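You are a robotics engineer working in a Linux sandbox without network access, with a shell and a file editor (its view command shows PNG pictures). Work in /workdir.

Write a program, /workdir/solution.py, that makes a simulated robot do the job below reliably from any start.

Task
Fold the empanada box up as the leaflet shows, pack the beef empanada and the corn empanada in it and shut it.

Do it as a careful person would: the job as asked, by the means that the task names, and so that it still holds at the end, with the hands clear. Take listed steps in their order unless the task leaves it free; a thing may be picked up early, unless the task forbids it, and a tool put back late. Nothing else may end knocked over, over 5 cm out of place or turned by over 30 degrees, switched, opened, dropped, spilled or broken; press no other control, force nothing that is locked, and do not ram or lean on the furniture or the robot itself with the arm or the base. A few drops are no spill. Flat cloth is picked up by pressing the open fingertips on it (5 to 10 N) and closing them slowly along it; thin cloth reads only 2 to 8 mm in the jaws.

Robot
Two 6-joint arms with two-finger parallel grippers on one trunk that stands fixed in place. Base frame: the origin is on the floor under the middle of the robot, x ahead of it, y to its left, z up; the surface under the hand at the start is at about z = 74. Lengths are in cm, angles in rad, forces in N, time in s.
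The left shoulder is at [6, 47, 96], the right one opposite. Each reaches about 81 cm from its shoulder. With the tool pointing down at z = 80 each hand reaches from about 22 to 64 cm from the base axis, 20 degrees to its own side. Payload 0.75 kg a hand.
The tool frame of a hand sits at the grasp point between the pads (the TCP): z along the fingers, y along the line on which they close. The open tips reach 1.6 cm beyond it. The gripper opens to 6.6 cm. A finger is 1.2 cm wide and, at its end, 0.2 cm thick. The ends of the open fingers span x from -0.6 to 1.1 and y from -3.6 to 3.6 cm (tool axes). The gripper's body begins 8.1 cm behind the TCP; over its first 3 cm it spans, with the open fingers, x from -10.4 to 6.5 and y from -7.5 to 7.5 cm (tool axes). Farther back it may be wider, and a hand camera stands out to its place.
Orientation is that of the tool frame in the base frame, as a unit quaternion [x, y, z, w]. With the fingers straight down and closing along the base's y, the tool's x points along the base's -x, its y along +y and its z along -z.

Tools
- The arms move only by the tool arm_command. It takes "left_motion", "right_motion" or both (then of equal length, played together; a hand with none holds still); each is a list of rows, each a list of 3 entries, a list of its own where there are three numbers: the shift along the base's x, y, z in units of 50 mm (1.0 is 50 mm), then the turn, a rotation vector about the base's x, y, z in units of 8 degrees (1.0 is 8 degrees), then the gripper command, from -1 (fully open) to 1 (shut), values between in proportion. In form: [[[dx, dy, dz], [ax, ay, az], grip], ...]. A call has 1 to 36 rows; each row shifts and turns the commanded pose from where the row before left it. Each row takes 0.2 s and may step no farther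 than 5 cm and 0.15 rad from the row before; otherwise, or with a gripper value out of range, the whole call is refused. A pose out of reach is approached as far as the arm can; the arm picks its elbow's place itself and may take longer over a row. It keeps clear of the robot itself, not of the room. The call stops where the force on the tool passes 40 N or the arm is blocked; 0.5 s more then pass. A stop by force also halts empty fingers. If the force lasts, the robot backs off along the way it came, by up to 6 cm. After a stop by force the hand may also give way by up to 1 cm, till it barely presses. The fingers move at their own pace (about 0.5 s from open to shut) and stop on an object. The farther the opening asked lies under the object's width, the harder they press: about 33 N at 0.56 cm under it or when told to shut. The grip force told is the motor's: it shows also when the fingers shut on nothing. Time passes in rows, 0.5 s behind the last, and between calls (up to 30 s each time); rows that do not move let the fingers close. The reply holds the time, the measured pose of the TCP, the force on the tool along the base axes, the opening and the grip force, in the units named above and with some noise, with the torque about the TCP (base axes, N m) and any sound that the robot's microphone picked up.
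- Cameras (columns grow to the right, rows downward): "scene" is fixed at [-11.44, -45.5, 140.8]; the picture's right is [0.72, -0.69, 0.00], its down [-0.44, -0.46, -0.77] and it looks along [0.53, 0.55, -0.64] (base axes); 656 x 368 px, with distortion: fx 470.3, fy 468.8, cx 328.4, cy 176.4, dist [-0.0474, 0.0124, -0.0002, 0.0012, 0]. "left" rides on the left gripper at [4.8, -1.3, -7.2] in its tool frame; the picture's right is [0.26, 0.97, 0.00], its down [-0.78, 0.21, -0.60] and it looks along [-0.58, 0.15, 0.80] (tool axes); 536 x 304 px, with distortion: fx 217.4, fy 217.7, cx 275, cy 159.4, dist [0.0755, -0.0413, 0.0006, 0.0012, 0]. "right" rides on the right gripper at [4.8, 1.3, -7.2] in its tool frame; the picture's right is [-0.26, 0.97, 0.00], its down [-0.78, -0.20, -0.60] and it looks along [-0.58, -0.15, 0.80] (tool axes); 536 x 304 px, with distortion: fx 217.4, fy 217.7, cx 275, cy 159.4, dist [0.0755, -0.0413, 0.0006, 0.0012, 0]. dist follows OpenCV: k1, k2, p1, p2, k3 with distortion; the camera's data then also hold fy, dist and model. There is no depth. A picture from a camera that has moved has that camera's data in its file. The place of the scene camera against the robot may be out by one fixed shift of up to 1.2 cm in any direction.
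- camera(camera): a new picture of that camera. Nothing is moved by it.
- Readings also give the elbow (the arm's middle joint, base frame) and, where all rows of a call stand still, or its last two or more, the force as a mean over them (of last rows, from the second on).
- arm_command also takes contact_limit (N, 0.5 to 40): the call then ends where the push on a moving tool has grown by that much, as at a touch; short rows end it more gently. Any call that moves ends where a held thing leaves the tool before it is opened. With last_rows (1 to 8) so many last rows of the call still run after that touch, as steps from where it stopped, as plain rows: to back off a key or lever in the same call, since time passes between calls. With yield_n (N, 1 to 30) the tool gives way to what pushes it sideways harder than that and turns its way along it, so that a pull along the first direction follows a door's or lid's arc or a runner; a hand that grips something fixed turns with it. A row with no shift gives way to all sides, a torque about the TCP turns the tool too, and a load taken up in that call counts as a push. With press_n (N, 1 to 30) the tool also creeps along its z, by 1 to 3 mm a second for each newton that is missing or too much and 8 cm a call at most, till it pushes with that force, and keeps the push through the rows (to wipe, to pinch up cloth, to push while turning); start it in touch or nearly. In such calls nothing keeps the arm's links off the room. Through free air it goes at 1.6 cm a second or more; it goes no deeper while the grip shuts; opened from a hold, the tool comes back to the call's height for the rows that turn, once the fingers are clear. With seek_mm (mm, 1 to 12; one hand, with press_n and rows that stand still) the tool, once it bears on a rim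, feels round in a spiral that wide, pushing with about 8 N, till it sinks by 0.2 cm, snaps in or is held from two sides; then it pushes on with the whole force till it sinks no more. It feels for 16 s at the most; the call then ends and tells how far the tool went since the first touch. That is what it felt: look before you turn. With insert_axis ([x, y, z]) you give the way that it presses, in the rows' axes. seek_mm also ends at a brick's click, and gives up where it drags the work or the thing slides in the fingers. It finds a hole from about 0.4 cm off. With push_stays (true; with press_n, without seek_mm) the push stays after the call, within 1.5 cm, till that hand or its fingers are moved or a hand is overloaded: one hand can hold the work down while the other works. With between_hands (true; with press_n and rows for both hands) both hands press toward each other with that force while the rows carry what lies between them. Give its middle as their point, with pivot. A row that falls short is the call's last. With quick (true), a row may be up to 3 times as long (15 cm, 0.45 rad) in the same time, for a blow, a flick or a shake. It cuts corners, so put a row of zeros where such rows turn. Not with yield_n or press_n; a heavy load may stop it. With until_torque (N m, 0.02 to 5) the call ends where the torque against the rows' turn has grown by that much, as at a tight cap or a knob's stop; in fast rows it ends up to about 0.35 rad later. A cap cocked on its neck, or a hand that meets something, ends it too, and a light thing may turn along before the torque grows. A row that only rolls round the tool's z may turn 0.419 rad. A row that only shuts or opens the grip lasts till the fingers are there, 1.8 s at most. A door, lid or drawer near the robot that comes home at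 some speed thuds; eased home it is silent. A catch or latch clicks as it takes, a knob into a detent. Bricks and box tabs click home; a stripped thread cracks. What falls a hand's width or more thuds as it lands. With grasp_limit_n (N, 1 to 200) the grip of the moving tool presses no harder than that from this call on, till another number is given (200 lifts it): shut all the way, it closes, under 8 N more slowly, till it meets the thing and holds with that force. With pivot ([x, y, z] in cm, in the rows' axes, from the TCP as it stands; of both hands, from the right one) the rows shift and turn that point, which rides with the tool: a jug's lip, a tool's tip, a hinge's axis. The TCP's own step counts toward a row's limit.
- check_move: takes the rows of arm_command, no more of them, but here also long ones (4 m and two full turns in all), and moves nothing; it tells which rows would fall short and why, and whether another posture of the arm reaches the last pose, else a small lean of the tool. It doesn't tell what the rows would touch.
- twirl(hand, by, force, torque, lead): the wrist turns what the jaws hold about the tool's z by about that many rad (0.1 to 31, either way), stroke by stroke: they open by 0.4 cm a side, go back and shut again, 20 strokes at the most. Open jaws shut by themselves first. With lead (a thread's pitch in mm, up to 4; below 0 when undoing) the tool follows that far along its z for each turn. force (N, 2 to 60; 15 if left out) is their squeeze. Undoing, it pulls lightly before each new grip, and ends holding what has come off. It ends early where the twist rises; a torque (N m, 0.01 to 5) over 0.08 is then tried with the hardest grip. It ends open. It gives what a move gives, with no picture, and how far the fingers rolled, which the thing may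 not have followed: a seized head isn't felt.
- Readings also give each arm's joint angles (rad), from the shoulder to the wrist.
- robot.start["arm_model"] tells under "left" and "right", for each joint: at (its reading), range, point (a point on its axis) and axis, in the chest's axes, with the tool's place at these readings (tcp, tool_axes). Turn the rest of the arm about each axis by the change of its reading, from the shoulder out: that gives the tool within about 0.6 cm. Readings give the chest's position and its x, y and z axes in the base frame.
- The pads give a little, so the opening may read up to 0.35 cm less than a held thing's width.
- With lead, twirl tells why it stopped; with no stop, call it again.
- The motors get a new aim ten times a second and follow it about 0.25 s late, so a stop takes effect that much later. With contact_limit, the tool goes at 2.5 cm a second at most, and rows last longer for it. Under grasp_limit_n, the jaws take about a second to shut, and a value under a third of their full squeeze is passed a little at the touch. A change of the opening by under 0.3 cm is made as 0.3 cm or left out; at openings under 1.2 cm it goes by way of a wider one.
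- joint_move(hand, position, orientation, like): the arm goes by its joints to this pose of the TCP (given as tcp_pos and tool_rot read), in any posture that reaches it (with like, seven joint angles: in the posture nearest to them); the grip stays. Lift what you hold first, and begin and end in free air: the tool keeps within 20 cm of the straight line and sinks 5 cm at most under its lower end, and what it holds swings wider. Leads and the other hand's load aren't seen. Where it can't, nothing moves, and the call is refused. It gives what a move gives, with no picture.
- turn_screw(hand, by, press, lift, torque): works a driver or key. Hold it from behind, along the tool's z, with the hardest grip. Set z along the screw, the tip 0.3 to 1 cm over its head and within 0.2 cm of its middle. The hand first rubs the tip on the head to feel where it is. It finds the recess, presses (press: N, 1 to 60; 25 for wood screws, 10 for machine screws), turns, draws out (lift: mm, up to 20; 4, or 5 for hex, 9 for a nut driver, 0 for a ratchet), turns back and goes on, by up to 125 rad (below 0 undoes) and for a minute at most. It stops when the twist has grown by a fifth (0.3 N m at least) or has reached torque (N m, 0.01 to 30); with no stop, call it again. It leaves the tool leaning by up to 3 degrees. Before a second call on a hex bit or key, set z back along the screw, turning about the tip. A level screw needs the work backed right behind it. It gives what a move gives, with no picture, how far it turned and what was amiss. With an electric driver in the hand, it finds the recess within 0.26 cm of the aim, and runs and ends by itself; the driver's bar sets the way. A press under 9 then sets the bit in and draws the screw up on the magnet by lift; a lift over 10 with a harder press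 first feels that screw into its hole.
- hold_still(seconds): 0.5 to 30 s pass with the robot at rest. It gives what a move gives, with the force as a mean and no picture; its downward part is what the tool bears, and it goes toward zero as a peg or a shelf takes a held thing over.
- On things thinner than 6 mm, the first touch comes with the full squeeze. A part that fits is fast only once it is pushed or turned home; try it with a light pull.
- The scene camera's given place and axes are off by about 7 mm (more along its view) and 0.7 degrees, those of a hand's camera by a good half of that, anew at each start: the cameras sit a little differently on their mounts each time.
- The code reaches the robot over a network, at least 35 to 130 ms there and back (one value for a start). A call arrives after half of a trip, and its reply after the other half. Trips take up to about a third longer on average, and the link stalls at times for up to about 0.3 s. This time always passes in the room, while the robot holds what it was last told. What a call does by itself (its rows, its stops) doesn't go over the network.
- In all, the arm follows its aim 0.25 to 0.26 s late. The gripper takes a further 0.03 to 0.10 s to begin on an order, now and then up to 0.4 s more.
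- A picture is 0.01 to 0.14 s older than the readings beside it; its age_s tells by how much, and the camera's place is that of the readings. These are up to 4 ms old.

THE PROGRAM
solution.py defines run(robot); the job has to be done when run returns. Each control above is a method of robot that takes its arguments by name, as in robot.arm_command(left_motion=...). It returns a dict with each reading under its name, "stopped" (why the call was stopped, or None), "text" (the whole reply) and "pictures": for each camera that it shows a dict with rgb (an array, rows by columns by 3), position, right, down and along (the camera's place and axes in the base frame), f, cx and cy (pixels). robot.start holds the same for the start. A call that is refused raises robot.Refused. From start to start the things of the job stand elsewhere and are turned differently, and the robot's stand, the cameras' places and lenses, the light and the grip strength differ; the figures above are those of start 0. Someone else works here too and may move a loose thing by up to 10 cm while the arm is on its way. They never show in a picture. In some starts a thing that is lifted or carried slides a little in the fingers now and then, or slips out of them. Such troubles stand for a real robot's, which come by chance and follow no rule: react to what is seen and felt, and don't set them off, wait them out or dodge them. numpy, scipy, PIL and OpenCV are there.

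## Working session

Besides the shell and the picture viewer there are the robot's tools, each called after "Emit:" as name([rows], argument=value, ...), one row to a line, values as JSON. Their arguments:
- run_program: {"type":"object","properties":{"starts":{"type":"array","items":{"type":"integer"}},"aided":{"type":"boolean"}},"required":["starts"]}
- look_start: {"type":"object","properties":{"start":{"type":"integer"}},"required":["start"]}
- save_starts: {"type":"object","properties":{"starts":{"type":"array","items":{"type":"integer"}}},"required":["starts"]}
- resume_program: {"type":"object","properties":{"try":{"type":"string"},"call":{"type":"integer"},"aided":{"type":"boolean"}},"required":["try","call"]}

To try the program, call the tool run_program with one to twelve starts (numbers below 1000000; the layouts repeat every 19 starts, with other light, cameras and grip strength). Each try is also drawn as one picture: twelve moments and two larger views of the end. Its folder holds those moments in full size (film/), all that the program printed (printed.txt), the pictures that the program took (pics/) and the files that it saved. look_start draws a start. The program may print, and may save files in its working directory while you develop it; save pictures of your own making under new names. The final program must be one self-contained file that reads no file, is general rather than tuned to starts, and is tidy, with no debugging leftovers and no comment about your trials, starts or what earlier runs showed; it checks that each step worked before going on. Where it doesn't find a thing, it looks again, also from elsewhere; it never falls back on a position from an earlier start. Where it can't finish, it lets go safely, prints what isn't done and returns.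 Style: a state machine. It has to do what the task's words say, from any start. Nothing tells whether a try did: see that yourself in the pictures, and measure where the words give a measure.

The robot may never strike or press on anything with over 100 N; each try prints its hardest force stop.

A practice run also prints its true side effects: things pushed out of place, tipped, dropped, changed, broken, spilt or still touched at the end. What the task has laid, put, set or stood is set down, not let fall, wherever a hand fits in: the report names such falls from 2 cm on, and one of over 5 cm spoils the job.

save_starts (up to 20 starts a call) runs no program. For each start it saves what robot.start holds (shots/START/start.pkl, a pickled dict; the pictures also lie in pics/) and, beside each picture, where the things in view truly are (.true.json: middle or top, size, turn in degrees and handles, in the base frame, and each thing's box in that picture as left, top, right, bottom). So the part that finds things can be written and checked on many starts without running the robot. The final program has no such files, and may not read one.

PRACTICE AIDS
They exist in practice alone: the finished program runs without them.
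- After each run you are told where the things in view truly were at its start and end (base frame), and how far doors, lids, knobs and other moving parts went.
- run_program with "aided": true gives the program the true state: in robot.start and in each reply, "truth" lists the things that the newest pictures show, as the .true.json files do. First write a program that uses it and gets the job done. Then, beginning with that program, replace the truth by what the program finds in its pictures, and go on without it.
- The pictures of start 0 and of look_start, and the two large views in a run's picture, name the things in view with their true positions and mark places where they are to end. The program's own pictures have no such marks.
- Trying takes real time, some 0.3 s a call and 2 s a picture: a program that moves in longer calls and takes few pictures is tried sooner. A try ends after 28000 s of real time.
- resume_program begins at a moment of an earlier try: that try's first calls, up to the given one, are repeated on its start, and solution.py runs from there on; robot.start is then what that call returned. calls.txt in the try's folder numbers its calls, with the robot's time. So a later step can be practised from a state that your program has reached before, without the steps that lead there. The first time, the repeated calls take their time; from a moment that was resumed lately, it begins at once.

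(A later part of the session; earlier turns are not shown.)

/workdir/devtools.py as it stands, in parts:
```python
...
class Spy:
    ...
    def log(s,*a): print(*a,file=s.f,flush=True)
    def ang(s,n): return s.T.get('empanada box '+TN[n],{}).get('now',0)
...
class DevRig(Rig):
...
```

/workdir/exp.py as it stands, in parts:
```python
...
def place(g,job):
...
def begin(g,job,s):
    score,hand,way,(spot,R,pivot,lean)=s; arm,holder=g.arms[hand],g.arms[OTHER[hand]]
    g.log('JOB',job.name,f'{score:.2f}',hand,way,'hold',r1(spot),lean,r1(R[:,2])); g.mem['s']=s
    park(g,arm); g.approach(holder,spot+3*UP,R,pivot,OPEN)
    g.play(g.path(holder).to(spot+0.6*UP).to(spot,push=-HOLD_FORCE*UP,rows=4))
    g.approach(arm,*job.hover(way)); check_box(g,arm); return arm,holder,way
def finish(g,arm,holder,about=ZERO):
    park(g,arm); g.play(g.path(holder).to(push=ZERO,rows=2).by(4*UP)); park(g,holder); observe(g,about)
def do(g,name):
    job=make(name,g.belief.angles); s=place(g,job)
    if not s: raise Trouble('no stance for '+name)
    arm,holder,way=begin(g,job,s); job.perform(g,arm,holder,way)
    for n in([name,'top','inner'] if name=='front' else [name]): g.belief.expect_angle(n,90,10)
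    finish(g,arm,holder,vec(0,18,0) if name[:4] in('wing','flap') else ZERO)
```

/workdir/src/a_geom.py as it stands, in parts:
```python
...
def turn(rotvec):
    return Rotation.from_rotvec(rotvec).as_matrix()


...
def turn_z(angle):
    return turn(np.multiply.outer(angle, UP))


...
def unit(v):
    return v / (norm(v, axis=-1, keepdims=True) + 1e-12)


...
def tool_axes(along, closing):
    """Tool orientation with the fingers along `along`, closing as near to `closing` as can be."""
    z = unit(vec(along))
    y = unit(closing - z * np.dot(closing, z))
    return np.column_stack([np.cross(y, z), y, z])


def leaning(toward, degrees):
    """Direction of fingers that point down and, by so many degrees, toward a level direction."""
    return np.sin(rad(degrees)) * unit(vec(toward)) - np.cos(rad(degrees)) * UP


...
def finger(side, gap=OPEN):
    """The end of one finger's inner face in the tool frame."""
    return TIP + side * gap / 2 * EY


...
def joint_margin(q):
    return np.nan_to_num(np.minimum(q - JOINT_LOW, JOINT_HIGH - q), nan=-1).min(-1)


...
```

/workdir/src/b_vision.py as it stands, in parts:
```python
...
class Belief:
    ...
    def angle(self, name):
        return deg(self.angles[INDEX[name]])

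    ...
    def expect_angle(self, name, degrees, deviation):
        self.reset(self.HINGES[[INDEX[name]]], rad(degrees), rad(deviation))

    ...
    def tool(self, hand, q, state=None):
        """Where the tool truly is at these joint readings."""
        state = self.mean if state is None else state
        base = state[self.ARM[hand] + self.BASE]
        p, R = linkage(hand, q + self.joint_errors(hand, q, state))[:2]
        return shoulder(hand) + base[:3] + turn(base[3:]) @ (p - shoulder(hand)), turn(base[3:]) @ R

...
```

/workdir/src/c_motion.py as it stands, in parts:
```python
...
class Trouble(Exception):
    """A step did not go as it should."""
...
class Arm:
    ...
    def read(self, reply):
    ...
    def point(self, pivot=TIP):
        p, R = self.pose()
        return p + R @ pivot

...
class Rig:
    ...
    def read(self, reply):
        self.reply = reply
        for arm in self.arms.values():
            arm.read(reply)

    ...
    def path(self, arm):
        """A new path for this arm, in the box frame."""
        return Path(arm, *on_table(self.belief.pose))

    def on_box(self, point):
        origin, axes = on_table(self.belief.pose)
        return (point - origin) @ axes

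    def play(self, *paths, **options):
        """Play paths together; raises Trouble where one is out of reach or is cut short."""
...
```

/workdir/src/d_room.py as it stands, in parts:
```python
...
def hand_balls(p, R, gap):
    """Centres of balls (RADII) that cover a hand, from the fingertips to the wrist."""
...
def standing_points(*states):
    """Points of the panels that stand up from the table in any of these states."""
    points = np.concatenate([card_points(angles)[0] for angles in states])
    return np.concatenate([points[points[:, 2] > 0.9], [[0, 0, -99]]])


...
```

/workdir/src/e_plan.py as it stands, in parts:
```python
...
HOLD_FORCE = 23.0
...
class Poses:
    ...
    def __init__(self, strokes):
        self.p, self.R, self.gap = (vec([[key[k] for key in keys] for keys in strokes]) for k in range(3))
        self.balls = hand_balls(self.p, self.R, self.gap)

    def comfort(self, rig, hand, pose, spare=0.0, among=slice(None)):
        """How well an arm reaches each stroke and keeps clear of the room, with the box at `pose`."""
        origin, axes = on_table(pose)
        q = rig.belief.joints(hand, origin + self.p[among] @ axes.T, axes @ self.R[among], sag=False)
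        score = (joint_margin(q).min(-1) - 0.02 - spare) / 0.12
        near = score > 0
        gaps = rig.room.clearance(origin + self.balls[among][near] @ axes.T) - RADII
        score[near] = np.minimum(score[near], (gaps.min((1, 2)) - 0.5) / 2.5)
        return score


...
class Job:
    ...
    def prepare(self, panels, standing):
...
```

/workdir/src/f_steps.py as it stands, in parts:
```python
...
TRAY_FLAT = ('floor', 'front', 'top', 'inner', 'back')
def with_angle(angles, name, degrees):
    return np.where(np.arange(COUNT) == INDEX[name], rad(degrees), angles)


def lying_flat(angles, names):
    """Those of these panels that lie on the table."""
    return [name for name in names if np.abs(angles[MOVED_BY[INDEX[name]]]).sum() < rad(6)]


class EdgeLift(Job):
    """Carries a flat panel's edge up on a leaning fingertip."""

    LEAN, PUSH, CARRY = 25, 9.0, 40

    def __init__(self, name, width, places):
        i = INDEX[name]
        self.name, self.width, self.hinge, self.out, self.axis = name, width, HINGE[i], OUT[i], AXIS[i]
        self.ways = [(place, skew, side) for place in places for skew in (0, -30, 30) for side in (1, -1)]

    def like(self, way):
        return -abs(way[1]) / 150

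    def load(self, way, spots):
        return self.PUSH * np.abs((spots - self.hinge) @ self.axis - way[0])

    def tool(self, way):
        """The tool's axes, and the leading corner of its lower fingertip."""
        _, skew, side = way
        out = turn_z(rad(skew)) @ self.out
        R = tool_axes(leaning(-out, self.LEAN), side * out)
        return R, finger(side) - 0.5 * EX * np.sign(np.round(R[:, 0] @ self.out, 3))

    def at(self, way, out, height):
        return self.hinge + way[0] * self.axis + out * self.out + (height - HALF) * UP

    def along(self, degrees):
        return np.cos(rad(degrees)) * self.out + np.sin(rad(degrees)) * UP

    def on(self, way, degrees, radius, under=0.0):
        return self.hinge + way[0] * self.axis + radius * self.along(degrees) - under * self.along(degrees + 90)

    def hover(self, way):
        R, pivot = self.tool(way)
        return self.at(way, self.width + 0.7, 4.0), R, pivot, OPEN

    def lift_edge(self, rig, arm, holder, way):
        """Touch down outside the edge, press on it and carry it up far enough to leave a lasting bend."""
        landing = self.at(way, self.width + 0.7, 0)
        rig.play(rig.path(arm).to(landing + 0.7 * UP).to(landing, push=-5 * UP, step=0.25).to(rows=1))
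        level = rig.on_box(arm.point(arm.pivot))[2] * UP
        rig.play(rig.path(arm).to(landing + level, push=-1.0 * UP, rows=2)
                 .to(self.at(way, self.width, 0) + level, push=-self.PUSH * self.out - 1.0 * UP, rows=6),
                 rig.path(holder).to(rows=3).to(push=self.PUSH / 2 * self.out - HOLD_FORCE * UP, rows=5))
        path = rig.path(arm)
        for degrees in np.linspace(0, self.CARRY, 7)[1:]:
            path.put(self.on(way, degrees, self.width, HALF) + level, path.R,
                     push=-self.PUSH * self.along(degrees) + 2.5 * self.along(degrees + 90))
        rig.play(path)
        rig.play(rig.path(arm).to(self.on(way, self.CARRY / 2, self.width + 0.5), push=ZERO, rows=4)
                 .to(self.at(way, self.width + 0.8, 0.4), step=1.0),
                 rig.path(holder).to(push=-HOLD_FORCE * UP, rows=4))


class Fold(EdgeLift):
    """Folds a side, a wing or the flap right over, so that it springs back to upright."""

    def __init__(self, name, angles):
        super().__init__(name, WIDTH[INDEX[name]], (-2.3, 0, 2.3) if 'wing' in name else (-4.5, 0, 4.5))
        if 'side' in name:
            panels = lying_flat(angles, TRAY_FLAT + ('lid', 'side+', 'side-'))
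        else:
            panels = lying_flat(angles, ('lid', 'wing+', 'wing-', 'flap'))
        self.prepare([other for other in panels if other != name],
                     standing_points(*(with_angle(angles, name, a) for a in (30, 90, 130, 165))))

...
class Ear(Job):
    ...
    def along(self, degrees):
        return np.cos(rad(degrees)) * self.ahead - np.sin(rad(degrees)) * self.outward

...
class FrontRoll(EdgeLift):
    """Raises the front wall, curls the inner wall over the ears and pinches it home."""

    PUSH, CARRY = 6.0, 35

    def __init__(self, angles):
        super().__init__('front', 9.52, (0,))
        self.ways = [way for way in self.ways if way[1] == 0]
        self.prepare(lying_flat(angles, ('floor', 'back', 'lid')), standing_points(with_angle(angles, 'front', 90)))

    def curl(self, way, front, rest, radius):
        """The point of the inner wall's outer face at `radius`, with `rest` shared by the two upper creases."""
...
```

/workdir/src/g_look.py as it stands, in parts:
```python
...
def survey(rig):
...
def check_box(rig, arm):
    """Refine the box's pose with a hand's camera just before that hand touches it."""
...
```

Emit:
resume_program(try="020_start0", call=26, aided=true)

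```text
start 0: the program ran to its end; ended at 225 s after 61 calls; force stops 0; side effects: none; picture: runs/023_start0/film.png
truly, at the start (base frame, cm): empanada box middle [41.8, 21.8, 74.1], turned 164.0 degrees; beef empanada middle [34.4, -21.6, 76.1], turned 32.0 degrees; empanada box inside top [41.7, 21.7, 74.3], turned 164.0 degrees; corn empanada middle [38.7, -30.7, 76.1], turned 17.0 degrees; serving board middle [36.5, -26.1, 74.4], turned 25.0 degrees; empanada box lid flap middle [34.0, -5.3, 74.1], turned to 0.0 degrees (shut 90.0, open 0.0); empanada box left lid wing middle [45.4, 0.4, 74.1], turned to 0.0 degrees (shut 90.0, open 0.0); empanada box lid middle [36.5, 3.3, 74.1], turned to 0.0 degrees (shut 90.0, open 0.0); empanada box right back ear middle [29.1, 15.2, 74.1], turned to 0.0 degrees (shut 90.0, open 0.0); empanada box back wall middle [39.1, 12.3, 74.1], turned to -0.0 degrees (shut 90.0, open 0.0); empanada box right lid wing middle [27.3, 5.6, 74.1], turned to 0.0 degrees (shut 90.0, open 0.0); empanada box right side middle [31.8, 24.7, 74.1], turned to 0.0 degrees (shut 90.0, open 0.0); empanada box left back ear middle [49.1, 9.5, 74.1], turned to 0.0 degrees (shut 90.0, open 0.0); empanada box left side middle [51.8, 19.0, 74.1], turned to 0.0 degrees (shut 90.0, open 0.0); empanada box front wall middle [44.5, 31.4, 74.1], turned to -0.0 degrees (shut 90.0, open 0.0); empanada box right front ear middle [34.6, 34.5, 74.1], turned to -0.0 degrees (shut 90.0, open 0.0)
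truly, at the end (base frame, cm): empanada box middle [38.1, 25.3, 74.2], turned 161.0 degrees; beef empanada middle [34.4, -21.6, 76.1], turned 32.0 degrees; empanada box inside top [38.1, 25.2, 74.3], turned 161.0 degrees; corn empanada middle [38.7, -30.7, 76.1], turned 17.0 degrees; empanada box right side middle [28.3, 28.7, 74.2], turned to 0.0 degrees (shut 90.0, open 0.0); empanada box front wall middle [41.3, 34.7, 74.2], turned to 0.0 degrees (shut 90.0, open 0.0); empanada box right front ear middle [31.6, 38.3, 74.2], turned to 0.0 degrees (shut 90.0, open 0.0); empanada box wall top middle [42.2, 37.2, 74.2], turned to -0.0 degrees (shut 90.0, open 0.0); empanada box right back ear middle [25.1, 19.3, 74.2], turned to 0.3 degrees (shut 90.0, open 0.0); empanada box back wall middle [34.9, 15.9, 74.2], turned to -0.0 degrees (shut 90.0, open 0.0); empanada box inner wall middle [43.0, 39.6, 74.2], turned to -0.0 degrees (shut 90.0, open 0.0); empanada box left side middle [48.0, 22.0, 74.2], turned to 0.0 degrees (shut 90.0, open 0.0); empanada box left front ear middle [51.3, 31.6, 74.2], turned to 0.0 degrees (shut 90.0, open 0.0); empanada box left back ear middle [44.8, 12.6, 74.2], turned to 0.4 degrees (shut 90.0, open 0.0); empanada box lid middle [31.9, 7.0, 74.2], turned to 0.0 degrees (shut 90.0, open 0.0); empanada box right lid wing middle [22.9, 9.8, 74.2], turned to 0.0 degrees (shut 90.0, open 0.0)
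truly, parts that move: empanada box lid flap turns from 90 (shut) to 0 (open) degrees: 0 at the start, 0 to 0 on the way, 0 at the end; empanada box left lid wing turns from 90 (shut) to 0 (open) degrees: 0 at the start, 0 to 0 on the way, 0 at the end; empanada box lid turns from 90 (shut) to 0 (open) degrees: 0 at the start, 0 to 0.4 on the way, 0 at the end; empanada box right back ear turns from 90 (shut) to 0 (open) degrees: 0 at the start, 0 to 0.3 on the way, 0.3 at the end; empanada box back wall turns from 90 (shut) to 0 (open) degrees: -0 at the start, -0.1 to -0 on the way, -0 at the end; empanada box right lid wing turns from 90 (shut) to 0 (open) degrees: 0 at the start, 0 to 0 on the way, 0 at the end; empanada box right side turns from 90 (shut) to 0 (open) degrees: 0 at the start, -0.1 to 0.1 on the way, 0 at the end; empanada box left back ear turns from 90 (shut) to 0 (open) degrees: 0 at the start, 0 to 0.4 on the way, 0.4 at the end
```

```bash
cd /workdir && ./ll 200
```

```text
/workdir/runs/023_start0
MOVE left [-0.0, 5.0, 0.3] True [42.1, 21.9, 164.1] -> [43.6, 19.9, 164.1] 2
29 look l ok 136/171 d[-0.1, -0.02],-0.1 err[0.2, 0.1],-0 | 41.8,21.8,164  | 
30 move_box |l e[0.31,-0.33,-0.12] 0.4 F[3,-3,23] | 41.8,21.8,164 
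31 move_box |l e[-0.01,0.35,-0.11] 0.5 F[-4,6,14] | 43.4,20.1,164 
32 move_box |l e[0.05,0.01,0.1] 0.4 F[1,0,-3] | 43.3,20.1,164 
35 look l ok 229/259 d[-0.09, 0.08],-0.0 err[0.2, -0.1],0 | 43.3,20.1,164  | 
JOB side+ 0.65 left (-4.5, 0, -1) hold [-3.3, 10.8, 0.3] 40 [-0.0, -0.6, -0.8]
38 begin |r e[0.3,0.2,0.07] 1.0 F[2,6,26] | 43.3,20.1,164 
40 look l ok 205/252 d[0.35, 0.08],0.2 err[0.5, 0.0],0 | 43.3,20.1,164  | 
41 lift_edge |l e[0.04,0,0.04] 0.2 F[8,-3,12] | 43.3,20.1,164 
42 lift_edge |l e[0.05,-0.45,0.02] 0.4 F[16,-4,6] |r e[0.27,0.26,0.05] 1.7 F[-5,7,24] | 43.3,20.1,164 
43 lift_edge |l e[-1.04,-0.78,0.25] 1.4 F[1,-1,-3] | 43.6,20.2,163 
44 lift_edge |l e[0.04,-0.04,0.01] 0.2 F[-1,1,2] |r e[0.29,0.21,0.08] 1.7 F[-1,0,26] | 43.6,20.2,163 
45 perform |l e[-0.5,-0.5,-0.02] 0.7 F[3,-2,0] | 43.6,20.2,163 
46 perform |l e[0.27,-0.54,-0.33] 1.1 F[7,-4,16] | 43.6,20.2,163 
47 perform |l e[-0.04,0.07,-0] 0.4 F[0,-2,-3] | 43.6,20.2,163 
49 finish |r e[0.14,-0.21,0.22] 0.5 F[-4,-8,-3] | 43.9,20.4,162 
52 look l ok 246/337 d[0.32, 0.35],-1.8 err[0.3, 0.1],0 | 43.9,20.4,162  | 
MOVE left [-0.0, 5.0, 0.3] True [44.2, 20.5, 162.5] -> [38.2, 24.5, 162.5] 5
55 look l ok 135/162 d[-0.12, -0.04],-0.1 err[0.1, 0.0],0 | 43.9,20.4,162  | 
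56 move_box |l e[0.26,-0.33,-0.12] 0.5 F[2,-1,21] | 43.9,20.4,162 
57 move_box |l e[-0.29,0.21,-0.1] 0.4 F[1,-1,3] | 39.2,23.4,161 
58 move_box |l e[0.12,-0.01,0.05] 0.1 F[0,0,-3] | 39.2,23.4,161 
61 look l ok 222/254 d[1.09, -1.04],-1.4 err[0.1, 0.0],0 | 39.2,23.4,161  | 
MOVE left [-0.0, 5.0, 0.3] True [39.3, 23.4, 161.0] -> [37.8, 25.4, 161.0] 2
64 look l ok 136/174 d[0.03, 0.07],-0.0 err[0.1, 0.1],-0 | 39.2,23.4,161  | 
65 move_box |l e[0.3,-0.3,-0.11] 0.6 F[4,-1,21] | 39.2,23.4,161 
66 move_box |l e[-0.25,0.37,-0.09] 0.5 F[1,-2,3] | 38.1,24.9,161 
67 move_box |l e[-0.02,-0.05,0.23] 0.3 F[1,-0,-4] | 38.1,24.9,161 
70 look l ok 220/254 d[0.33, -0.53],-0.1 err[-0.0, -0.0],-0 | 38.1,24.9,161  | 
JOB side- 0.60 left (4.5, 30, -1) hold [3.3, 10.8, 0.3] 40 [-0.0, -0.6, -0.8]
73 begin |r e[-0.08,0.47,0.02] 1.5 F[-1,5,24] | 38.1,24.9,161 
75 look l ok 186/220 d[0.08, 0.01],0.2 err[0.1, -0.0],0 | 38.1,24.9,161  | 
76 lift_edge |l e[-0.05,-0.05,-0.05] 0.2 F[8,-2,4] | 38.1,24.9,161 
77 lift_edge |l e[0.19,-0.29,0.61] 0.9 F[-20,-1,-3] |r e[0.01,0.38,0.07] 1.9 F[6,2,26] | 37.9,25.0,162 S-=8
78 lift_edge |l e[2.01,1.12,-0.54] 4.7 F[-10,2,-2] | 37.9,25.0,162 S-=0
79 lift_edge |l e[0.06,-0.06,0.15] 0.4 F[10,-3,2] |r e[-0.04,0.4,0.02] 1.8 F[-2,1,28] | 37.9,25.0,162 
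80 perform |l e[1.23,0.23,-0.29] 2.6 F[-8,1,-3] | 37.9,25.0,162 
81 perform |l e[0.47,0.07,-0.36] 1.1 F[2,-2,17] o6.45/0 | 37.9,25.0,162 
82 perform |l e[0.13,-0.16,0.17] 0.6 F[1,-0,-3] | 37.9,25.0,162 
84 finish |r e[-0.04,-0.2,0.09] 0.8 F[-2,-9,-4] | 38.1,25.3,161 
87 look l ok 227/314 d[0.13, 0.6],0.0 err[0.2, 0.2],0 | 38.1,25.3,161  | 
```

```bash
cd /workdir
cat > solution.py <<'EOF'
import sys; sys.path.insert(0,'/workdir')
from exp import *
def lift(g,job,arm,holder,way,N,top):
    s=job; landing=s.at(way,s.width+0.6,0); R,piv=s.tool(way)
    g.play(g.path(arm).to(landing+2*UP,R,piv,push=ZERO).to(landing+0.7*UP).to(landing,push=-4*UP,step=0.25).to(rows=1),tag='land')
    level=g.on_box(arm.point(arm.pivot))[2]*UP
    g.play(g.path(arm).to(s.at(way,s.width,0)+level,push=-N*s.out-2*UP,rows=6),g.path(holder).to(rows=2).to(push=(N-4.5)*s.out-HOLD_FORCE*UP,rows=4),tag='push')
    def carry(angles,tag):
        p=g.path(arm)
        for d in angles: p.put(s.on(way,d,s.width,HALF)+level,p.R,push=-N*s.along(d)+min(3,d/3-2)*s.along(d+90))
        g.play(p,tag=tag)
    carry(np.linspace(0,5,7)[1:],'unload')
    carry(np.linspace(5,15,4)[1:],'c15')
    carry(np.linspace(15,top,4)[1:],'ctop')
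    g.play(g.path(arm).to(s.on(way,top/2,s.width+0.5),push=ZERO,rows=4).to(s.at(way,s.width+0.8,2),step=1.0),g.path(holder).to(push=-HOLD_FORCE*UP,rows=4),tag='rel')
def run(robot):
    g=DevRig(robot,('023',40)); g.aid=True
    score,hand,way,hold=g.mem['s']; arm,holder=g.arms[hand],g.arms[OTHER[hand]]
    job=Fold('side+',g.belief.angles)
    for lean,N in((12,9),(12,13),(25,13),(12,17)):
        job.LEAN=lean; g.log('---',lean,N); lift(g,job,arm,holder,way,N,28); check_box(g,arm)
        if g.spy.ang('side+')>3: break
    finish(g,arm,holder)
    for name in('side-','wing+','wing-','flap'):
      for lean,N in((12,13),(12,9),(25,13)):
        Fold.LEAN=lean; job=Fold(name,g.belief.angles); s=place(g,job)
        if not s: g.log('no stance'); continue
        arm,holder,way=begin(g,job,s); g.log('---',lean,N); lift(g,job,arm,holder,way,N,28); finish(g,arm,holder)
        if g.spy.ang(name)>3: break
EOF
```

```text
(no output)
```

Emit:
resume_program(try="023_start0", call=40, aided=true)

```text
start 0: the program crashed; ended at 150 s after 23 calls; force stops 0; side effects: ebox back is still touched; picture: runs/024_start0/film.png
truly, at the start (base frame, cm): empanada box middle [41.8, 21.8, 74.1], turned 164.0 degrees; beef empanada middle [34.4, -21.6, 76.1], turned 32.0 degrees; empanada box inside top [41.7, 21.7, 74.3], turned 164.0 degrees; corn empanada middle [38.7, -30.7, 76.1], turned 17.0 degrees; serving board middle [36.5, -26.1, 74.4], turned 25.0 degrees; empanada box lid flap middle [34.0, -5.3, 74.1], turned to 0.0 degrees (shut 90.0, open 0.0); empanada box left lid wing middle [45.4, 0.4, 74.1], turned to 0.0 degrees (shut 90.0, open 0.0); empanada box lid middle [36.5, 3.3, 74.1], turned to 0.0 degrees (shut 90.0, open 0.0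); empanada box right back ear middle [29.1, 15.2, 74.1], turned to 0.0 degrees (shut 90.0, open 0.0); empanada box back wall middle [39.1, 12.3, 74.1], turned to -0.0 degrees (shut 90.0, open 0.0); empanada box right lid wing middle [27.3, 5.6, 74.1], turned to 0.0 degrees (shut 90.0, open 0.0); empanada box right side middle [31.8, 24.7, 74.1], turned to 0.0 degrees (shut 90.0, open 0.0); empanada box left back ear middle [49.1, 9.5, 74.1], turned to 0.0 degrees (shut 90.0, open 0.0); empanada box left side middle [51.8, 19.0, 74.1], turned to 0.0 degrees (shut 90.0, open 0.0); empanada box front wall middle [44.5, 31.4, 74.1], turned to -0.0 degrees (shut 90.0, open 0.0); empanada box right front ear middle [34.6, 34.5, 74.1], turned to -0.0 degrees (shut 90.0, open 0.0)
truly, at the end (base frame, cm): empanada box middle [45.4, 20.2, 74.1], turned 156.0 degrees; beef empanada middle [34.4, -21.6, 76.1], turned 32.0 degrees; empanada box inside top [45.3, 20.0, 74.3], turned 156.0 degrees; corn empanada middle [38.7, -30.7, 76.1], turned 17.0 degrees; empanada box back wall middle [41.4, 11.1, 74.1], turned to -0.0 degrees (shut 90.0, open 0.0); empanada box right side middle [35.8, 24.4, 74.2], turned to 0.2 degrees (shut 90.0, open 0.0); empanada box right back ear middle [31.9, 15.3, 74.2], turned to 0.4 degrees (shut 90.0, open 0.0); empanada box lid middle [37.6, 2.5, 74.1], turned to 0.0 degrees (shut 90.0, open 0.0); empanada box left back ear middle [50.9, 6.9, 74.2], turned to 1.3 degrees (shut 90.0, open 0.0); empanada box left lid wing middle [46.0, -1.6, 74.2], turned to 0.0 degrees (shut 90.0, open 0.0); empanada box right lid wing middle [28.8, 6.0, 74.2], turned to 0.0 degrees (shut 90.0, open 0.0); empanada box right front ear middle [40.0, 33.7, 74.2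], turned to 0.3 degrees (shut 90.0, open 0.0); empanada box left side middle [54.9, 15.9, 74.2], turned to 0.0 degrees (shut 90.0, open 0.0); empanada box lid flap middle [33.9, -5.7, 74.2], turned to -0.0 degrees (shut 90.0, open 0.0); empanada box front wall middle [49.4, 29.2, 74.2], turned to 0.0 degrees (shut 90.0, open 0.0); empanada box wall top middle [50.4, 31.6, 74.2], turned to -0.0 degrees (shut 90.0, open 0.0)
truly, parts that move: empanada box lid flap turns from 90 (shut) to 0 (open) degrees: 0 at the start, 0 to 0 on the way, -0 at the end; empanada box left lid wing turns from 90 (shut) to 0 (open) degrees: 0 at the start, 0 to 0 on the way, 0 at the end; empanada box lid turns from 90 (shut) to 0 (open) degrees: 0 at the start, 0 to 0.4 on the way, 0 at the end; empanada box right back ear turns from 90 (shut) to 0 (open) degrees: 0 at the start, 0 to 0.4 on the way, 0.4 at the end; empanada box back wall turns from 90 (shut) to 0 (open) degrees: -0 at the start, -0.1 to -0 on the way, -0 at the end; empanada box right lid wing turns from 90 (shut) to 0 (open) degrees: 0 at the start, 0 to 0 on the way, 0 at the end; empanada box right side turns from 90 (shut) to 0 (open) degrees: 0 at the start, -0.1 to 16.5 on the way, 0.2 at the end; empanada box left back ear turns from 90 (shut) to 0 (open) degrees: 0 at the start, 0 to 1.4 on the way, 1.3 at the end
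Traceback (most recent call last):
  File "solution.py", line 21, in run
    job.LEAN=lean; g.log('---',lean,N); lift(g,job,arm,holder,way,N,28); check_box(g,arm)
                                        ~~~~^^^^^^^^^^^^^^^^^^^^^^^^^^^
  File "solution.py", line 7, in lift
    g.play(g.path(arm).to(s.at(way,s.width,0)+level,push=-N*s.out-2*UP,rows=6),g.path(holder).to(rows=2).to(push=(N-4.5)*s.out-HOLD_FORCE*UP,rows=4),tag='push')
    ~~~~~~^^^^^^^^^^^^^^^^^^^^^^^^^^^^^^^^^^^^^^^^^^^^^^^^^^^^^^^^^^^^^^^^^^^^^^^^^^^^^^^^^^^^^^^^^^^^^^^^^^^^^^^^^^^^^^^^^^^^^^^^^^^^^^^^^^^^^^^^^^^^^^^^^^^^^^
  File "/workdir/devtools.py", line 56, in play
    if err: raise err
            ^^^^^^^^^
  File "/workdir/devtools.py", line 47, in play
    try: super().play(*paths,**kw)
         ~~~~~~~~~~~~^^^^^^^^^^^^^
  File "/workdir/src/c_motion.py", line 151, in play
    raise Trouble(self.reply['stopped'] or 'a move fell short')
sol.Trouble: stopped in row 6 (right hand): the arm was blocked (hand on something outside); the commanded pose is now the measured one
```

```bash
cd /workdir && ./ll 200 | grep -v 'move_box\|finish\|look'
```

```text
/workdir/runs/024_start0
--- 12 9
41 land |l e[0.35,-0.31,-0.04] 0.4 F[4,-1,11] | 43.3,20.1,164 
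42 push |l e[0.15,-0.13,0.02] 0.4 F[20,-5,10] |r e[0.27,0.3,0.04] 1.5 F[-4,8,24] | 43.3,20.1,164 
43 unload |l e[0.07,-0.27,-0.32] 0.4 F[12,-2,-4] | 43.4,20.1,164 S+=0.7
44 c15 |l e[0.06,-0.43,-0.45] 0.5 F[13,-2,-6] | 43.6,20.2,163 S+=9
45 ctop |l e[-1.8,-0.52,0.52] 2.8 F[0,-1,-3] | 43.7,20.2,162 S+=0 Eb-=1.4
46 rel |l e[0.14,-0.02,-0.02] 0.2 F[-3,3,-3] |r e[0.24,0.22,0.08] 1.5 F[-0,3,26] | 43.7,20.2,162 
--- 12 13
48 land |l e[0.22,-0.21,-0.01] 0.2 F[1,0,8] | 43.7,20.2,162 
49 push |l e[0.01,-0.11,0.02] 0.8 F[27,-5,14] |r e[0.33,0.37,0.03] 2.0 F[-10,5,24] | 43.8,20.2,162 
50 unload |l e[-0.17,-0.46,-0.35] 0.5 F[18,-3,-4] | 44.1,20.2,161 
51 c15 |l e[-0.18,-0.69,-0.58] 0.3 F[16,-2,-5] | 44.3,20.2,160 S+=7
52 ctop |l e[-0.07,-0.84,-0.81] 0.4 F[16,-3,-6] | 44.4,20.2,160 S+=16
53 rel |l e[0.06,0,0.08] 0.5 F[-3,1,-2] |r e[0.53,0.15,0.08] 1.8 F[-0,2,28] | 44.4,20.2,160 S+=1.1
--- 25 13
55 land |l e[0.13,-0.16,0.07] 0.2 F[2,-3,9] | 44.5,20.2,160 S+=1.2
56 push |l e[-0.12,-0.54,0.04] 0.6 F[17,-1,5] |r e[0.57,0.32,0.05] 2.2 F[-11,3,22] | 44.6,20.2,159 S+=0
57 unload |l e[-0.36,-1.05,-0.22] 1.4 F[10,-0,-4] | 45.0,20.3,157 S+=2.2
58 c15 |l e[-0.32,-1.09,-0.23] 1.2 F[12,-0,-4] | 45.0,20.3,157 S+=12
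59 ctop |l e[-1.46,-0.99,0.56] 1.8 F[1,-1,-2] | 45.0,20.3,157 S+=1.0
60 rel |l e[0.02,-0.09,-0.05] 0.3 F[-2,1,-3] |r e[0.84,0.19,0.08] 2.2 F[0,0,26] | 45.0,20.3,157 
--- 12 17
62 land |l e[0.44,-0.23,-0] 0.5 F[2,-0,8] | 45.0,20.3,157 
63 push |l e[0,-0,-0] 0.0 F[-0,0,2] |r e[-0,-0,-0] 0.0 F[0,-2,2] | 45.4,20.2,156 S+=0 Eb-=1.3 stopped in row 6 (right hand): the arm was blocked (hand on something outside); the commanded pose is now the measured one TROUBLE stopp
    try: super().play(*paths,**kw)
         ~~~~~~~~~~~~^^^^^^^^^^^^^
  File "/workdir/src/c_motion.py", line 151, in play
    raise Trouble(self.reply['stopped'] or 'a move fell short')
sol.Trouble: stopped in row 6 (right hand): the arm was blocked (hand on something outside); the commanded pose is now the measured one
```

```bash
cd /workdir
python3 - <<'EOF'
p='/workdir/src/f_steps.py'; s=open(p).read()
a=s.index('class EdgeLift'); b=s.index('class Fold')
s=s[:a]+'''class EdgeLift(Job):
    """Carries a flat panel's edge up on a leaning fingertip."""

    PUSH, CARRY = 9.0, 40

    def __init__(self, name, width, places, leans, skews=(0, -30, 30)):
        i = INDEX[name]
        self.name, self.width, self.hinge, self.out, self.axis = name, width, HINGE[i], OUT[i], AXIS[i]
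        self.ways = [(place, skew, side, lean) for place in places for skew in skews for side in (1, -1)
                     for lean in leans]

    def like(self, way):
        return -abs(way[1]) / 150 - way[3] / 300

    def load(self, way, spots):
        return self.PUSH * np.abs((spots - self.hinge) @ self.axis - way[0])

    def tool(self, way):
        """The tool's axes, and the leading corner of its lower fingertip."""
        _, skew, side, lean = way
        out = turn_z(rad(skew)) @ self.out
        R = tool_axes(leaning(-out, lean), side * out)
        return R, finger(side) - 0.5 * EX * np.sign(np.round(R[:, 0] @ self.out, 3))

    def at(self, way, out, height):
        return self.hinge + way[0] * self.axis + out * self.out + (height - HALF) * UP

    def along(self, degrees):
        return np.cos(rad(degrees)) * self.out + np.sin(rad(degrees)) * UP

    def on(self, way, degrees, radius, under=0.0):
        return self.hinge + way[0] * self.axis + radius * self.along(degrees) - under * self.along(degrees + 90)

    def hover(self, way):
        R, pivot = self.tool(way)
        return self.at(way, self.width + 0.7, 4.0), R, pivot, OPEN

    def lift_edge(self, rig, arm, holder, way):
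        """Touch down outside the edge, press on it and carry it up far enough to leave a lasting bend."""
        landing = self.at(way, self.width + 0.6, 0)
        rig.play(rig.path(arm).to(landing + 0.7 * UP).to(landing, push=-4 * UP, step=0.25).to(rows=1))
        level = rig.on_box(arm.point(arm.pivot))[2] * UP
        path = rig.path(arm).to(self.at(way, self.width, 0) + level, push=-self.PUSH * self.out - 2 * UP, rows=6)
        for height in np.concatenate([np.arange(1, 7) * 0.07, np.arange(0.8, rad(self.CARRY) * self.width, 0.5)]):
            degrees = deg(height / self.width)
            path.put(self.on(way, degrees, self.width, HALF) + level, path.R, push=-self.PUSH * self.along(degrees)
                     + min(self.PUSH / 4, 6 * height - 2) * self.along(degrees + 90))
        rig.play(path, rig.path(holder).to(rows=2).to(push=(self.PUSH - 5) * self.out - HOLD_FORCE * UP, rows=4))
        rig.play(rig.path(arm).to(self.on(way, 0.6 * self.CARRY, self.width + 0.6), push=ZERO, rows=4)
                 .to(self.at(way, self.width + 0.9, 0.5), step=1.0),
                 rig.path(holder).to(push=-HOLD_FORCE * UP, rows=4))


class SideStart(EdgeLift):
    """Gets a side off the table: lifts the tip of one of its ears, grips that and pulls the side up by it."""

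    PUSH, CARRY, RAISE = 6.5, 45, 38

    def __init__(self, ear, angles):
        super().__init__(ear, WIDTH[INDEX[ear]], (0,), (15, 30, 42), (0,))
        self.side = PARENT[INDEX[ear]]
        self.prepare(['floor'], standing_points(angles, with_angle(angles, NAMES[self.side], self.RAISE)))

    def grip(self, way, raised=0.0):
        """The fingertips' place and the tool's axes on the ear, with the side at this angle."""
        slope, swing = 90 - max(way[3], 33), turn(rad(raised) * AXIS[self.side])
        return (HINGE[self.side] + swing @ (self.on(way, slope, 2.6) - HINGE[self.side]),
                swing @ tool_axes(-self.along(slope), way[2] * self.out))

    def keys(self, way):
        R, pivot = self.tool(way)
        grips = (self.grip(way, raised) for raised in (0, self.RAISE))
        return [(self.at(way, self.width + 1, 0) - R @ pivot, R, OPEN)] + [(p - R @ TIP, R, 3) for p, R in grips]

    def perform(self, rig, arm, holder, way):
        if rig.belief.angle(self.name) < 9:
            self.lift_edge(rig, arm, holder, way)
        point, R = self.grip(way)
        path = rig.path(arm).to(self.at(way, self.width + 0.9, 0.5), R, finger(way[2]))
        path.to(self.at(way, self.width - 0.9, 0.55), rows=3).to(point, pivot=TIP, gap=4.0, rows=3)
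        rig.play(path.to(gap=0, rows=4), grasp_limit_n=25)
        path = rig.path(arm)
        for raised in (*np.linspace(5, self.RAISE, 7), self.RAISE, self.RAISE, 30, 22, 15):
            point, R = self.grip(way, raised)
            tangent = unit(np.cross(AXIS[self.side], point - HINGE[self.side]))
            path.put(point, R, push=min(4.5, raised / 3) * tangent)
        rig.play(path)
        rig.play(rig.path(arm).to(gap=3.0, push=ZERO, rows=3).by(-4.5 * R[:, 2]), grasp_limit_n=200)


'''+s[b:]
s=s.replace("(-2.3, 0, 2.3) if 'wing' in name else (-4.5, 0, 4.5))","(-2.3, 0, 2.3) if 'wing' in name else (-4.5, 0, 4.5),\n                         (20,))")
s=s.replace("""        super().__init__('front', 9.52, (0,))
        self.ways = [way for way in self.ways if way[1] == 0]
        self.prepare(lying_flat(angles, ('floor', 'back', 'lid')),""","""        super().__init__('front', 9.52, (0,), (25,), (0,))
        self.prepare(lying_flat(angles, ('floor', 'back')),""")
s=s.replace("PUSH, CARRY = 6.0, 35","PUSH, CARRY = 8.0, 35")
s=s.replace("panels = lying_flat(angles, TRAY_FLAT + ('lid', 'side+', 'side-'))","panels = lying_flat(angles, ('floor', 'front', 'back'))")
open(p,'w').write(s)
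p='/workdir/src/e_plan.py'; s=open(p).read()
s=s.replace("""        self.balls = hand_balls(self.p, self.R, self.gap)
""","""        self.balls = hand_balls(self.p, self.R, self.gap)
        self.above_table = (self.balls[..., 2] - RADII)[..., BODY].min((1, 2))
""")
s=s.replace("""        score = (joint_margin(q).min(-1) - 0.02 - spare) / 0.12
""","""        score = np.minimum((joint_margin(q).min(-1) - 0.02 - spare) / 0.12, self.above_table[among] / 1.5)
""")
open(p,'w').write(s)
p='/workdir/exp.py'; s=open(p).read()
s+='''
def start_side(g,end):
    jobs=[SideStart(e+' ear'+end,g.belief.angles) for e in('back','front')]
    class Any:
        def stance(s,g,pose,least=0):
            b=[(j.stance(g,pose,least),j) for j in jobs]; b=[x for x in b if x[0]]
            if not b: return None
            st,s.job=max(b,key=lambda x:x[0][0]); return st
    a=Any(); s=place(g,a)
    if not s: raise Trouble('no stance for start '+end)
    arm,holder,way=begin(g,a.job,s); a.job.perform(g,arm,holder,way); g.belief.expect_angle('side'+end,14,5); g.belief.expect_angle(a.job.name,20,8); finish(g,arm,holder)
'''
open(p,'w').write(s)
EOF
cat > solution.py <<'EOF'
import sys; sys.path.insert(0,'/workdir')
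from exp import *
def run(robot):
    if hasattr(robot,'rows'): g=DevRig(robot); survey(g)
    else: g=DevRig(robot,('020',26)); g.aid=True
    for e in '+-': start_side(g,e); do(g,'side'+e)
    for n in('front ear-','back ear-','back ear+','front ear+','front'): do(g,n)
EOF
python3 mock.py 0 && grep 'JOB\|MOVE' /tmp/mock/0/log.txt
```

```text
0 ok 481s 202c 37p cpu10 M r1.0 l0.6 M r1.0 M l0.7 l0.9 l1.0 M l0.9 l0.7 M l1.0
MOVE left [-0.0, 5.0, 0.3] True [41.8, 21.8, 164.0] -> [41.8, 17.8, 164.0] 3
JOB back ear+ 1.00 right (0, 0, -1, 15) hold [3.3, -6.6, 0.3] 5 [0.0, 0.1, -1.0]
JOB side+ 0.68 left (0, 0, -1, 20) hold [-3.3, 7.9, 0.3] 40 [-0.0, -0.6, -0.8]
MOVE left [8.2, 3.5, 1.8] False [41.8, 17.8, 164.0] -> [37.3, 19.8, 164.0] 5
JOB back ear- 1.00 right (0, 0, 1, 30) hold [-3.3, -6.6, 0.3] 5 [0.0, 0.1, -1.0]
MOVE left [8.2, 3.5, 1.8] False [37.3, 19.8, 164.0] -> [34.3, 19.8, 184.0] 3
JOB side- 0.77 left (0, 0, -1, 20) hold [-0.0, 7.9, 0.3] 40 [-0.6, -0.3, -0.8]
JOB front ear- 0.90 left (0, -1) hold [-0.0, 7.9, 0.3] 31 [-0.3, -0.4, -0.9]
JOB back ear- 1.00 left (0, -1) hold [-0.0, 19.5, 0.3] -18 [-0.3, -0.2, -1.0]
MOVE left [8.2, 3.5, 1.8] False [34.3, 19.8, 184.0] -> [41.8, 23.8, 184.0] 6
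JOB back ear+ 0.99 left (0, 1) hold [3.3, 22.4, 0.3] -18 [-0.0, -0.3, -1.0]
JOB front ear+ 0.70 left (0, 1) hold [3.3, 13.7, 0.3] 31 [-0.3, -0.4, -0.9]
MOVE left [8.2, 3.5, 1.8] False [41.8, 23.8, 184.0] -> [37.3, 23.8, 174.0] 4
JOB front 1.00 left (0, 0, 1, 25) hold [3.3, 10.8, 0.3] 40 [-0.0, -0.6, -0.8]
```

```bash
cd /workdir && python3 - <<'EOF'
p='/workdir/src/f_steps.py'; s=open(p).read()
s=s.replace('''    def grip(self, way, raised=0.0):''','''    def load(self, way, spots):
        return np.maximum(super().load(way, spots), 60 - 12 * spots @ self.out)

    def grip(self, way, raised=0.0):''')
s=s.replace("(-2.3, 0, 2.3) if 'wing' in name else (-4.5, 0, 4.5),\n                         (20,))","(-2.3, 0, 2.3) if 'wing' in name else (-5.7, 0, 5.7),\n                         (22,))")
s=s.replace('''    def keys(self, way):
        R, pivot = self.tool(way)
        points = (self.at(way, self.width + 0.8, 0), self.on(way, 70''','''    def load(self, way, spots):
        if 'side' not in self.name:
            return super().load(way, spots)
        across_crease = (np.abs(spots[:, 1]) > 7) * (7.65 - np.sign(spots[:, 1]) * self.at(way, 0, 0)[1])
        return np.maximum(0.7 * super().load(way, spots), 25 * across_crease)

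    def keys(self, way):
        R, pivot = self.tool(way)
        points = (self.at(way, self.width + 0.8, 0), self.on(way, 70''')
s=s.replace("self.prepare(lying_flat(angles, ('floor', 'back')), standing_points(with_angle(angles, 'front', 90)))","""self.prepare(['floor'], standing_points(with_angle(angles, 'front', 90)))

    def load(self, way, spots):
        return np.maximum(super().load(way, spots), 10 + 18 * spots[:, 1])""")
open(p,'w').write(s)
EOF
python3 mock.py 0 && grep 'JOB\|MOVE' /tmp/mock/0/log.txt; sed -i "s/,'front'): do/): do/" solution.py; cat solution.py
```

```text
0 TROUBLE no stance for front do 416s 182c 35p cpu12 M r1.0 M l0.6 M r1.0 M l0.8 l0.8 l1.0 r1.0 M l0.9
MOVE left [-0.0, 5.0, 0.3] True [41.8, 21.8, 164.0] -> [41.8, 17.8, 164.0] 3
JOB back ear+ 1.00 right (0, 0, -1, 15) hold [3.3, 2.1, 0.3] 40 [0.6, 0.3, -0.8]
MOVE left [-0.0, 5.0, 0.3] True [41.8, 17.8, 164.0] -> [46.3, 17.8, 164.0] 5
JOB side+ 0.66 left (-5.7, 0, 1, 22) hold [-3.3, 10.8, 0.3] 40 [-0.0, -0.6, -0.8]
MOVE left [8.2, 3.5, 1.8] False [46.3, 17.8, 164.0] -> [37.3, 19.8, 164.0] 8
JOB back ear- 1.00 right (0, 0, 1, 30) hold [-3.3, 2.1, 0.3] 40 [0.0, 0.6, -0.8]
MOVE left [8.2, 3.5, 1.8] False [37.3, 19.8, 164.0] -> [34.3, 13.8, 224.0] 7
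JOB side- 0.82 left (-5.7, 0, 1, 22) hold [3.3, 5.0, 0.3] -18 [-0.3, -0.0, -1.0]
JOB front ear- 0.85 left (0, 1) hold [3.3, 5.0, 0.3] -18 [-0.3, -0.0, -1.0]
JOB back ear- 1.00 left (0, 1) hold [3.3, 16.6, 0.3] 31 [-0.4, 0.3, -0.9]
JOB back ear+ 1.00 right (0, -1) hold [-3.3, -0.8, 0.3] -18 [0.3, -0.0, -1.0]
MOVE left [8.2, 3.5, 1.8] False [34.3, 13.8, 224.0] -> [37.3, 17.8, 164.0] 7
JOB front ear+ 0.97 left (0, 1) hold [3.3, 7.9, 0.3] 40 [0.3, -0.6, -0.8]
import sys; sys.path.insert(0,'/workdir')
from exp import *
def run(robot):
    if hasattr(robot,'rows'): g=DevRig(robot); survey(g)
    else: g=DevRig(robot,('020',26)); g.aid=True
    for e in '+-': start_side(g,e); do(g,'side'+e)
    for n in('front ear-','back ear-','back ear+','front ear+'): do(g,n)
```

Emit:
resume_program(try="020_start0", call=26, aided=true)

```text
start 0: the program crashed; ended at 466 s after 139 calls; force stops 0; side effects: ebox lid is still touched; picture: runs/025_start0/film.png
truly, at the start (base frame, cm): empanada box middle [41.8, 21.8, 74.1], turned 164.0 degrees; beef empanada middle [34.4, -21.6, 76.1], turned 32.0 degrees; empanada box inside top [41.7, 21.7, 74.3], turned 164.0 degrees; corn empanada middle [38.7, -30.7, 76.1], turned 17.0 degrees; serving board middle [36.5, -26.1, 74.4], turned 25.0 degrees; empanada box lid flap middle [34.0, -5.3, 74.1], turned to 0.0 degrees (shut 90.0, open 0.0); empanada box left lid wing middle [45.4, 0.4, 74.1], turned to 0.0 degrees (shut 90.0, open 0.0); empanada box lid middle [36.5, 3.3, 74.1], turned to 0.0 degrees (shut 90.0, open 0.0); empanada box right back ear middle [29.1, 15.2, 74.1], turned to 0.0 degrees (shut 90.0, open 0.0); empanada box back wall middle [39.1, 12.3, 74.1], turned to -0.0 degrees (shut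 90.0, open 0.0); empanada box right lid wing middle [27.3, 5.6, 74.1], turned to 0.0 degrees (shut 90.0, open 0.0); empanada box right side middle [31.8, 24.7, 74.1], turned to 0.0 degrees (shut 90.0, open 0.0); empanada box left back ear middle [49.1, 9.5, 74.1], turned to 0.0 degrees (shut 90.0, open 0.0); empanada box left side middle [51.8, 19.0, 74.1], turned to 0.0 degrees (shut 90.0, open 0.0); empanada box front wall middle [44.5, 31.4, 74.1], turned to -0.0 degrees (shut 90.0, open 0.0); empanada box right front ear middle [34.6, 34.5, 74.1], turned to -0.0 degrees (shut 90.0, open 0.0)
truly, at the end (base frame, cm): empanada box middle [37.7, 19.7, 74.2], turned 164.0 degrees; empanada box inside top [37.7, 19.5, 74.3], turned 164.0 degrees; corn empanada middle [38.7, -30.7, 76.1], turned 17.0 degrees; empanada box lid middle [32.5, 1.1, 74.1], turned to 0.0 degrees (shut 90.0, open 0.0); empanada box lid flap middle [30.1, -7.5, 74.1], turned to 0.0 degrees (shut 90.0, open 0.0); empanada box right lid wing middle [23.4, 3.4, 74.1], turned to 0.1 degrees (shut 90.0, open 0.0); empanada box left back ear middle [45.1, 7.4, 74.2], turned to 2.2 degrees (shut 90.0, open 0.0); empanada box left lid wing middle [41.5, -1.7, 74.1], turned to 0.0 degrees (shut 90.0, open 0.0); empanada box back wall middle [35.0, 10.1, 74.1], turned to -0.0 degrees (shut 90.0, open 0.0); empanada box right back ear middle [26.5, 12.8, 76.5], turned to 22.6 degrees (shut 90.0, open 0.0); empanada box left side middle [47.8, 16.9, 74.2], turned to 0.0 degrees (shut 90.0, open 0.0); empanada box right side middle [28.4, 22.3, 75.8], turned to 47.5 degrees (shut 90.0, open 0.0); empanada box left front ear middle [50.5, 26.7, 74.2], turned to 0.8 degrees (shut 90.0, open 0.0); empanada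 box leaflet middle [72.3, 13.8, 87.3], turned -95.0 degrees; empanada box front wall middle [40.4, 29.3, 74.2], turned to 0.0 degrees (shut 90.0, open 0.0); serving board middle [36.5, -26.1, 74.4], turned 25.0 degrees
truly, parts that move: empanada box lid flap turns from 90 (shut) to 0 (open) degrees: 0 at the start, 0 to 0 on the way, 0 at the end; empanada box left lid wing turns from 90 (shut) to 0 (open) degrees: 0 at the start, -0.1 to 0.7 on the way, 0 at the end; empanada box lid turns from 90 (shut) to 0 (open) degrees: 0 at the start, -0.1 to 1.5 on the way, 0 at the end; empanada box right back ear turns from 90 (shut) to 0 (open) degrees: 0 at the start, 0 to 57 on the way, 22.6 at the end; empanada box back wall turns from 90 (shut) to 0 (open) degrees: -0 at the start, -1.2 to 1.4 on the way, -0 at the end; empanada box right lid wing turns from 90 (shut) to 0 (open) degrees: 0 at the start, 0 to 0.1 on the way, 0.1 at the end; empanada box right side turns from 90 (shut) to 0 (open) degrees: 0 at the start, 0 to 96.4 on the way, 47.5 at the end; empanada box left back ear turns from 90 (shut) to 0 (open) degrees: 0 at the start, 0 to 2.2 on the way, 2.2 at the end
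Traceback (most recent call last):
  File "solution.py", line 7, in run
    for n in('front ear-','back ear-','back ear+','front ear+'): do(g,n)
                                                                 ~~^^^^^
  File "/workdir/exp.py", line 27, in do
    arm,holder,way=begin(g,job,s); job.perform(g,arm,holder,way)
                   ~~~~~^^^^^^^^^
  File "/workdir/exp.py", line 21, in begin
    g.approach(arm,*job.hover(way)); check_box(g,arm); return arm,holder,way
                                     ~~~~~~~~~^^^^^^^
  File "/workdir/src/g_look.py", line 207, in check_box
    raise Moved('the box is not where it was')
sol.Moved: the box is not where it was
```

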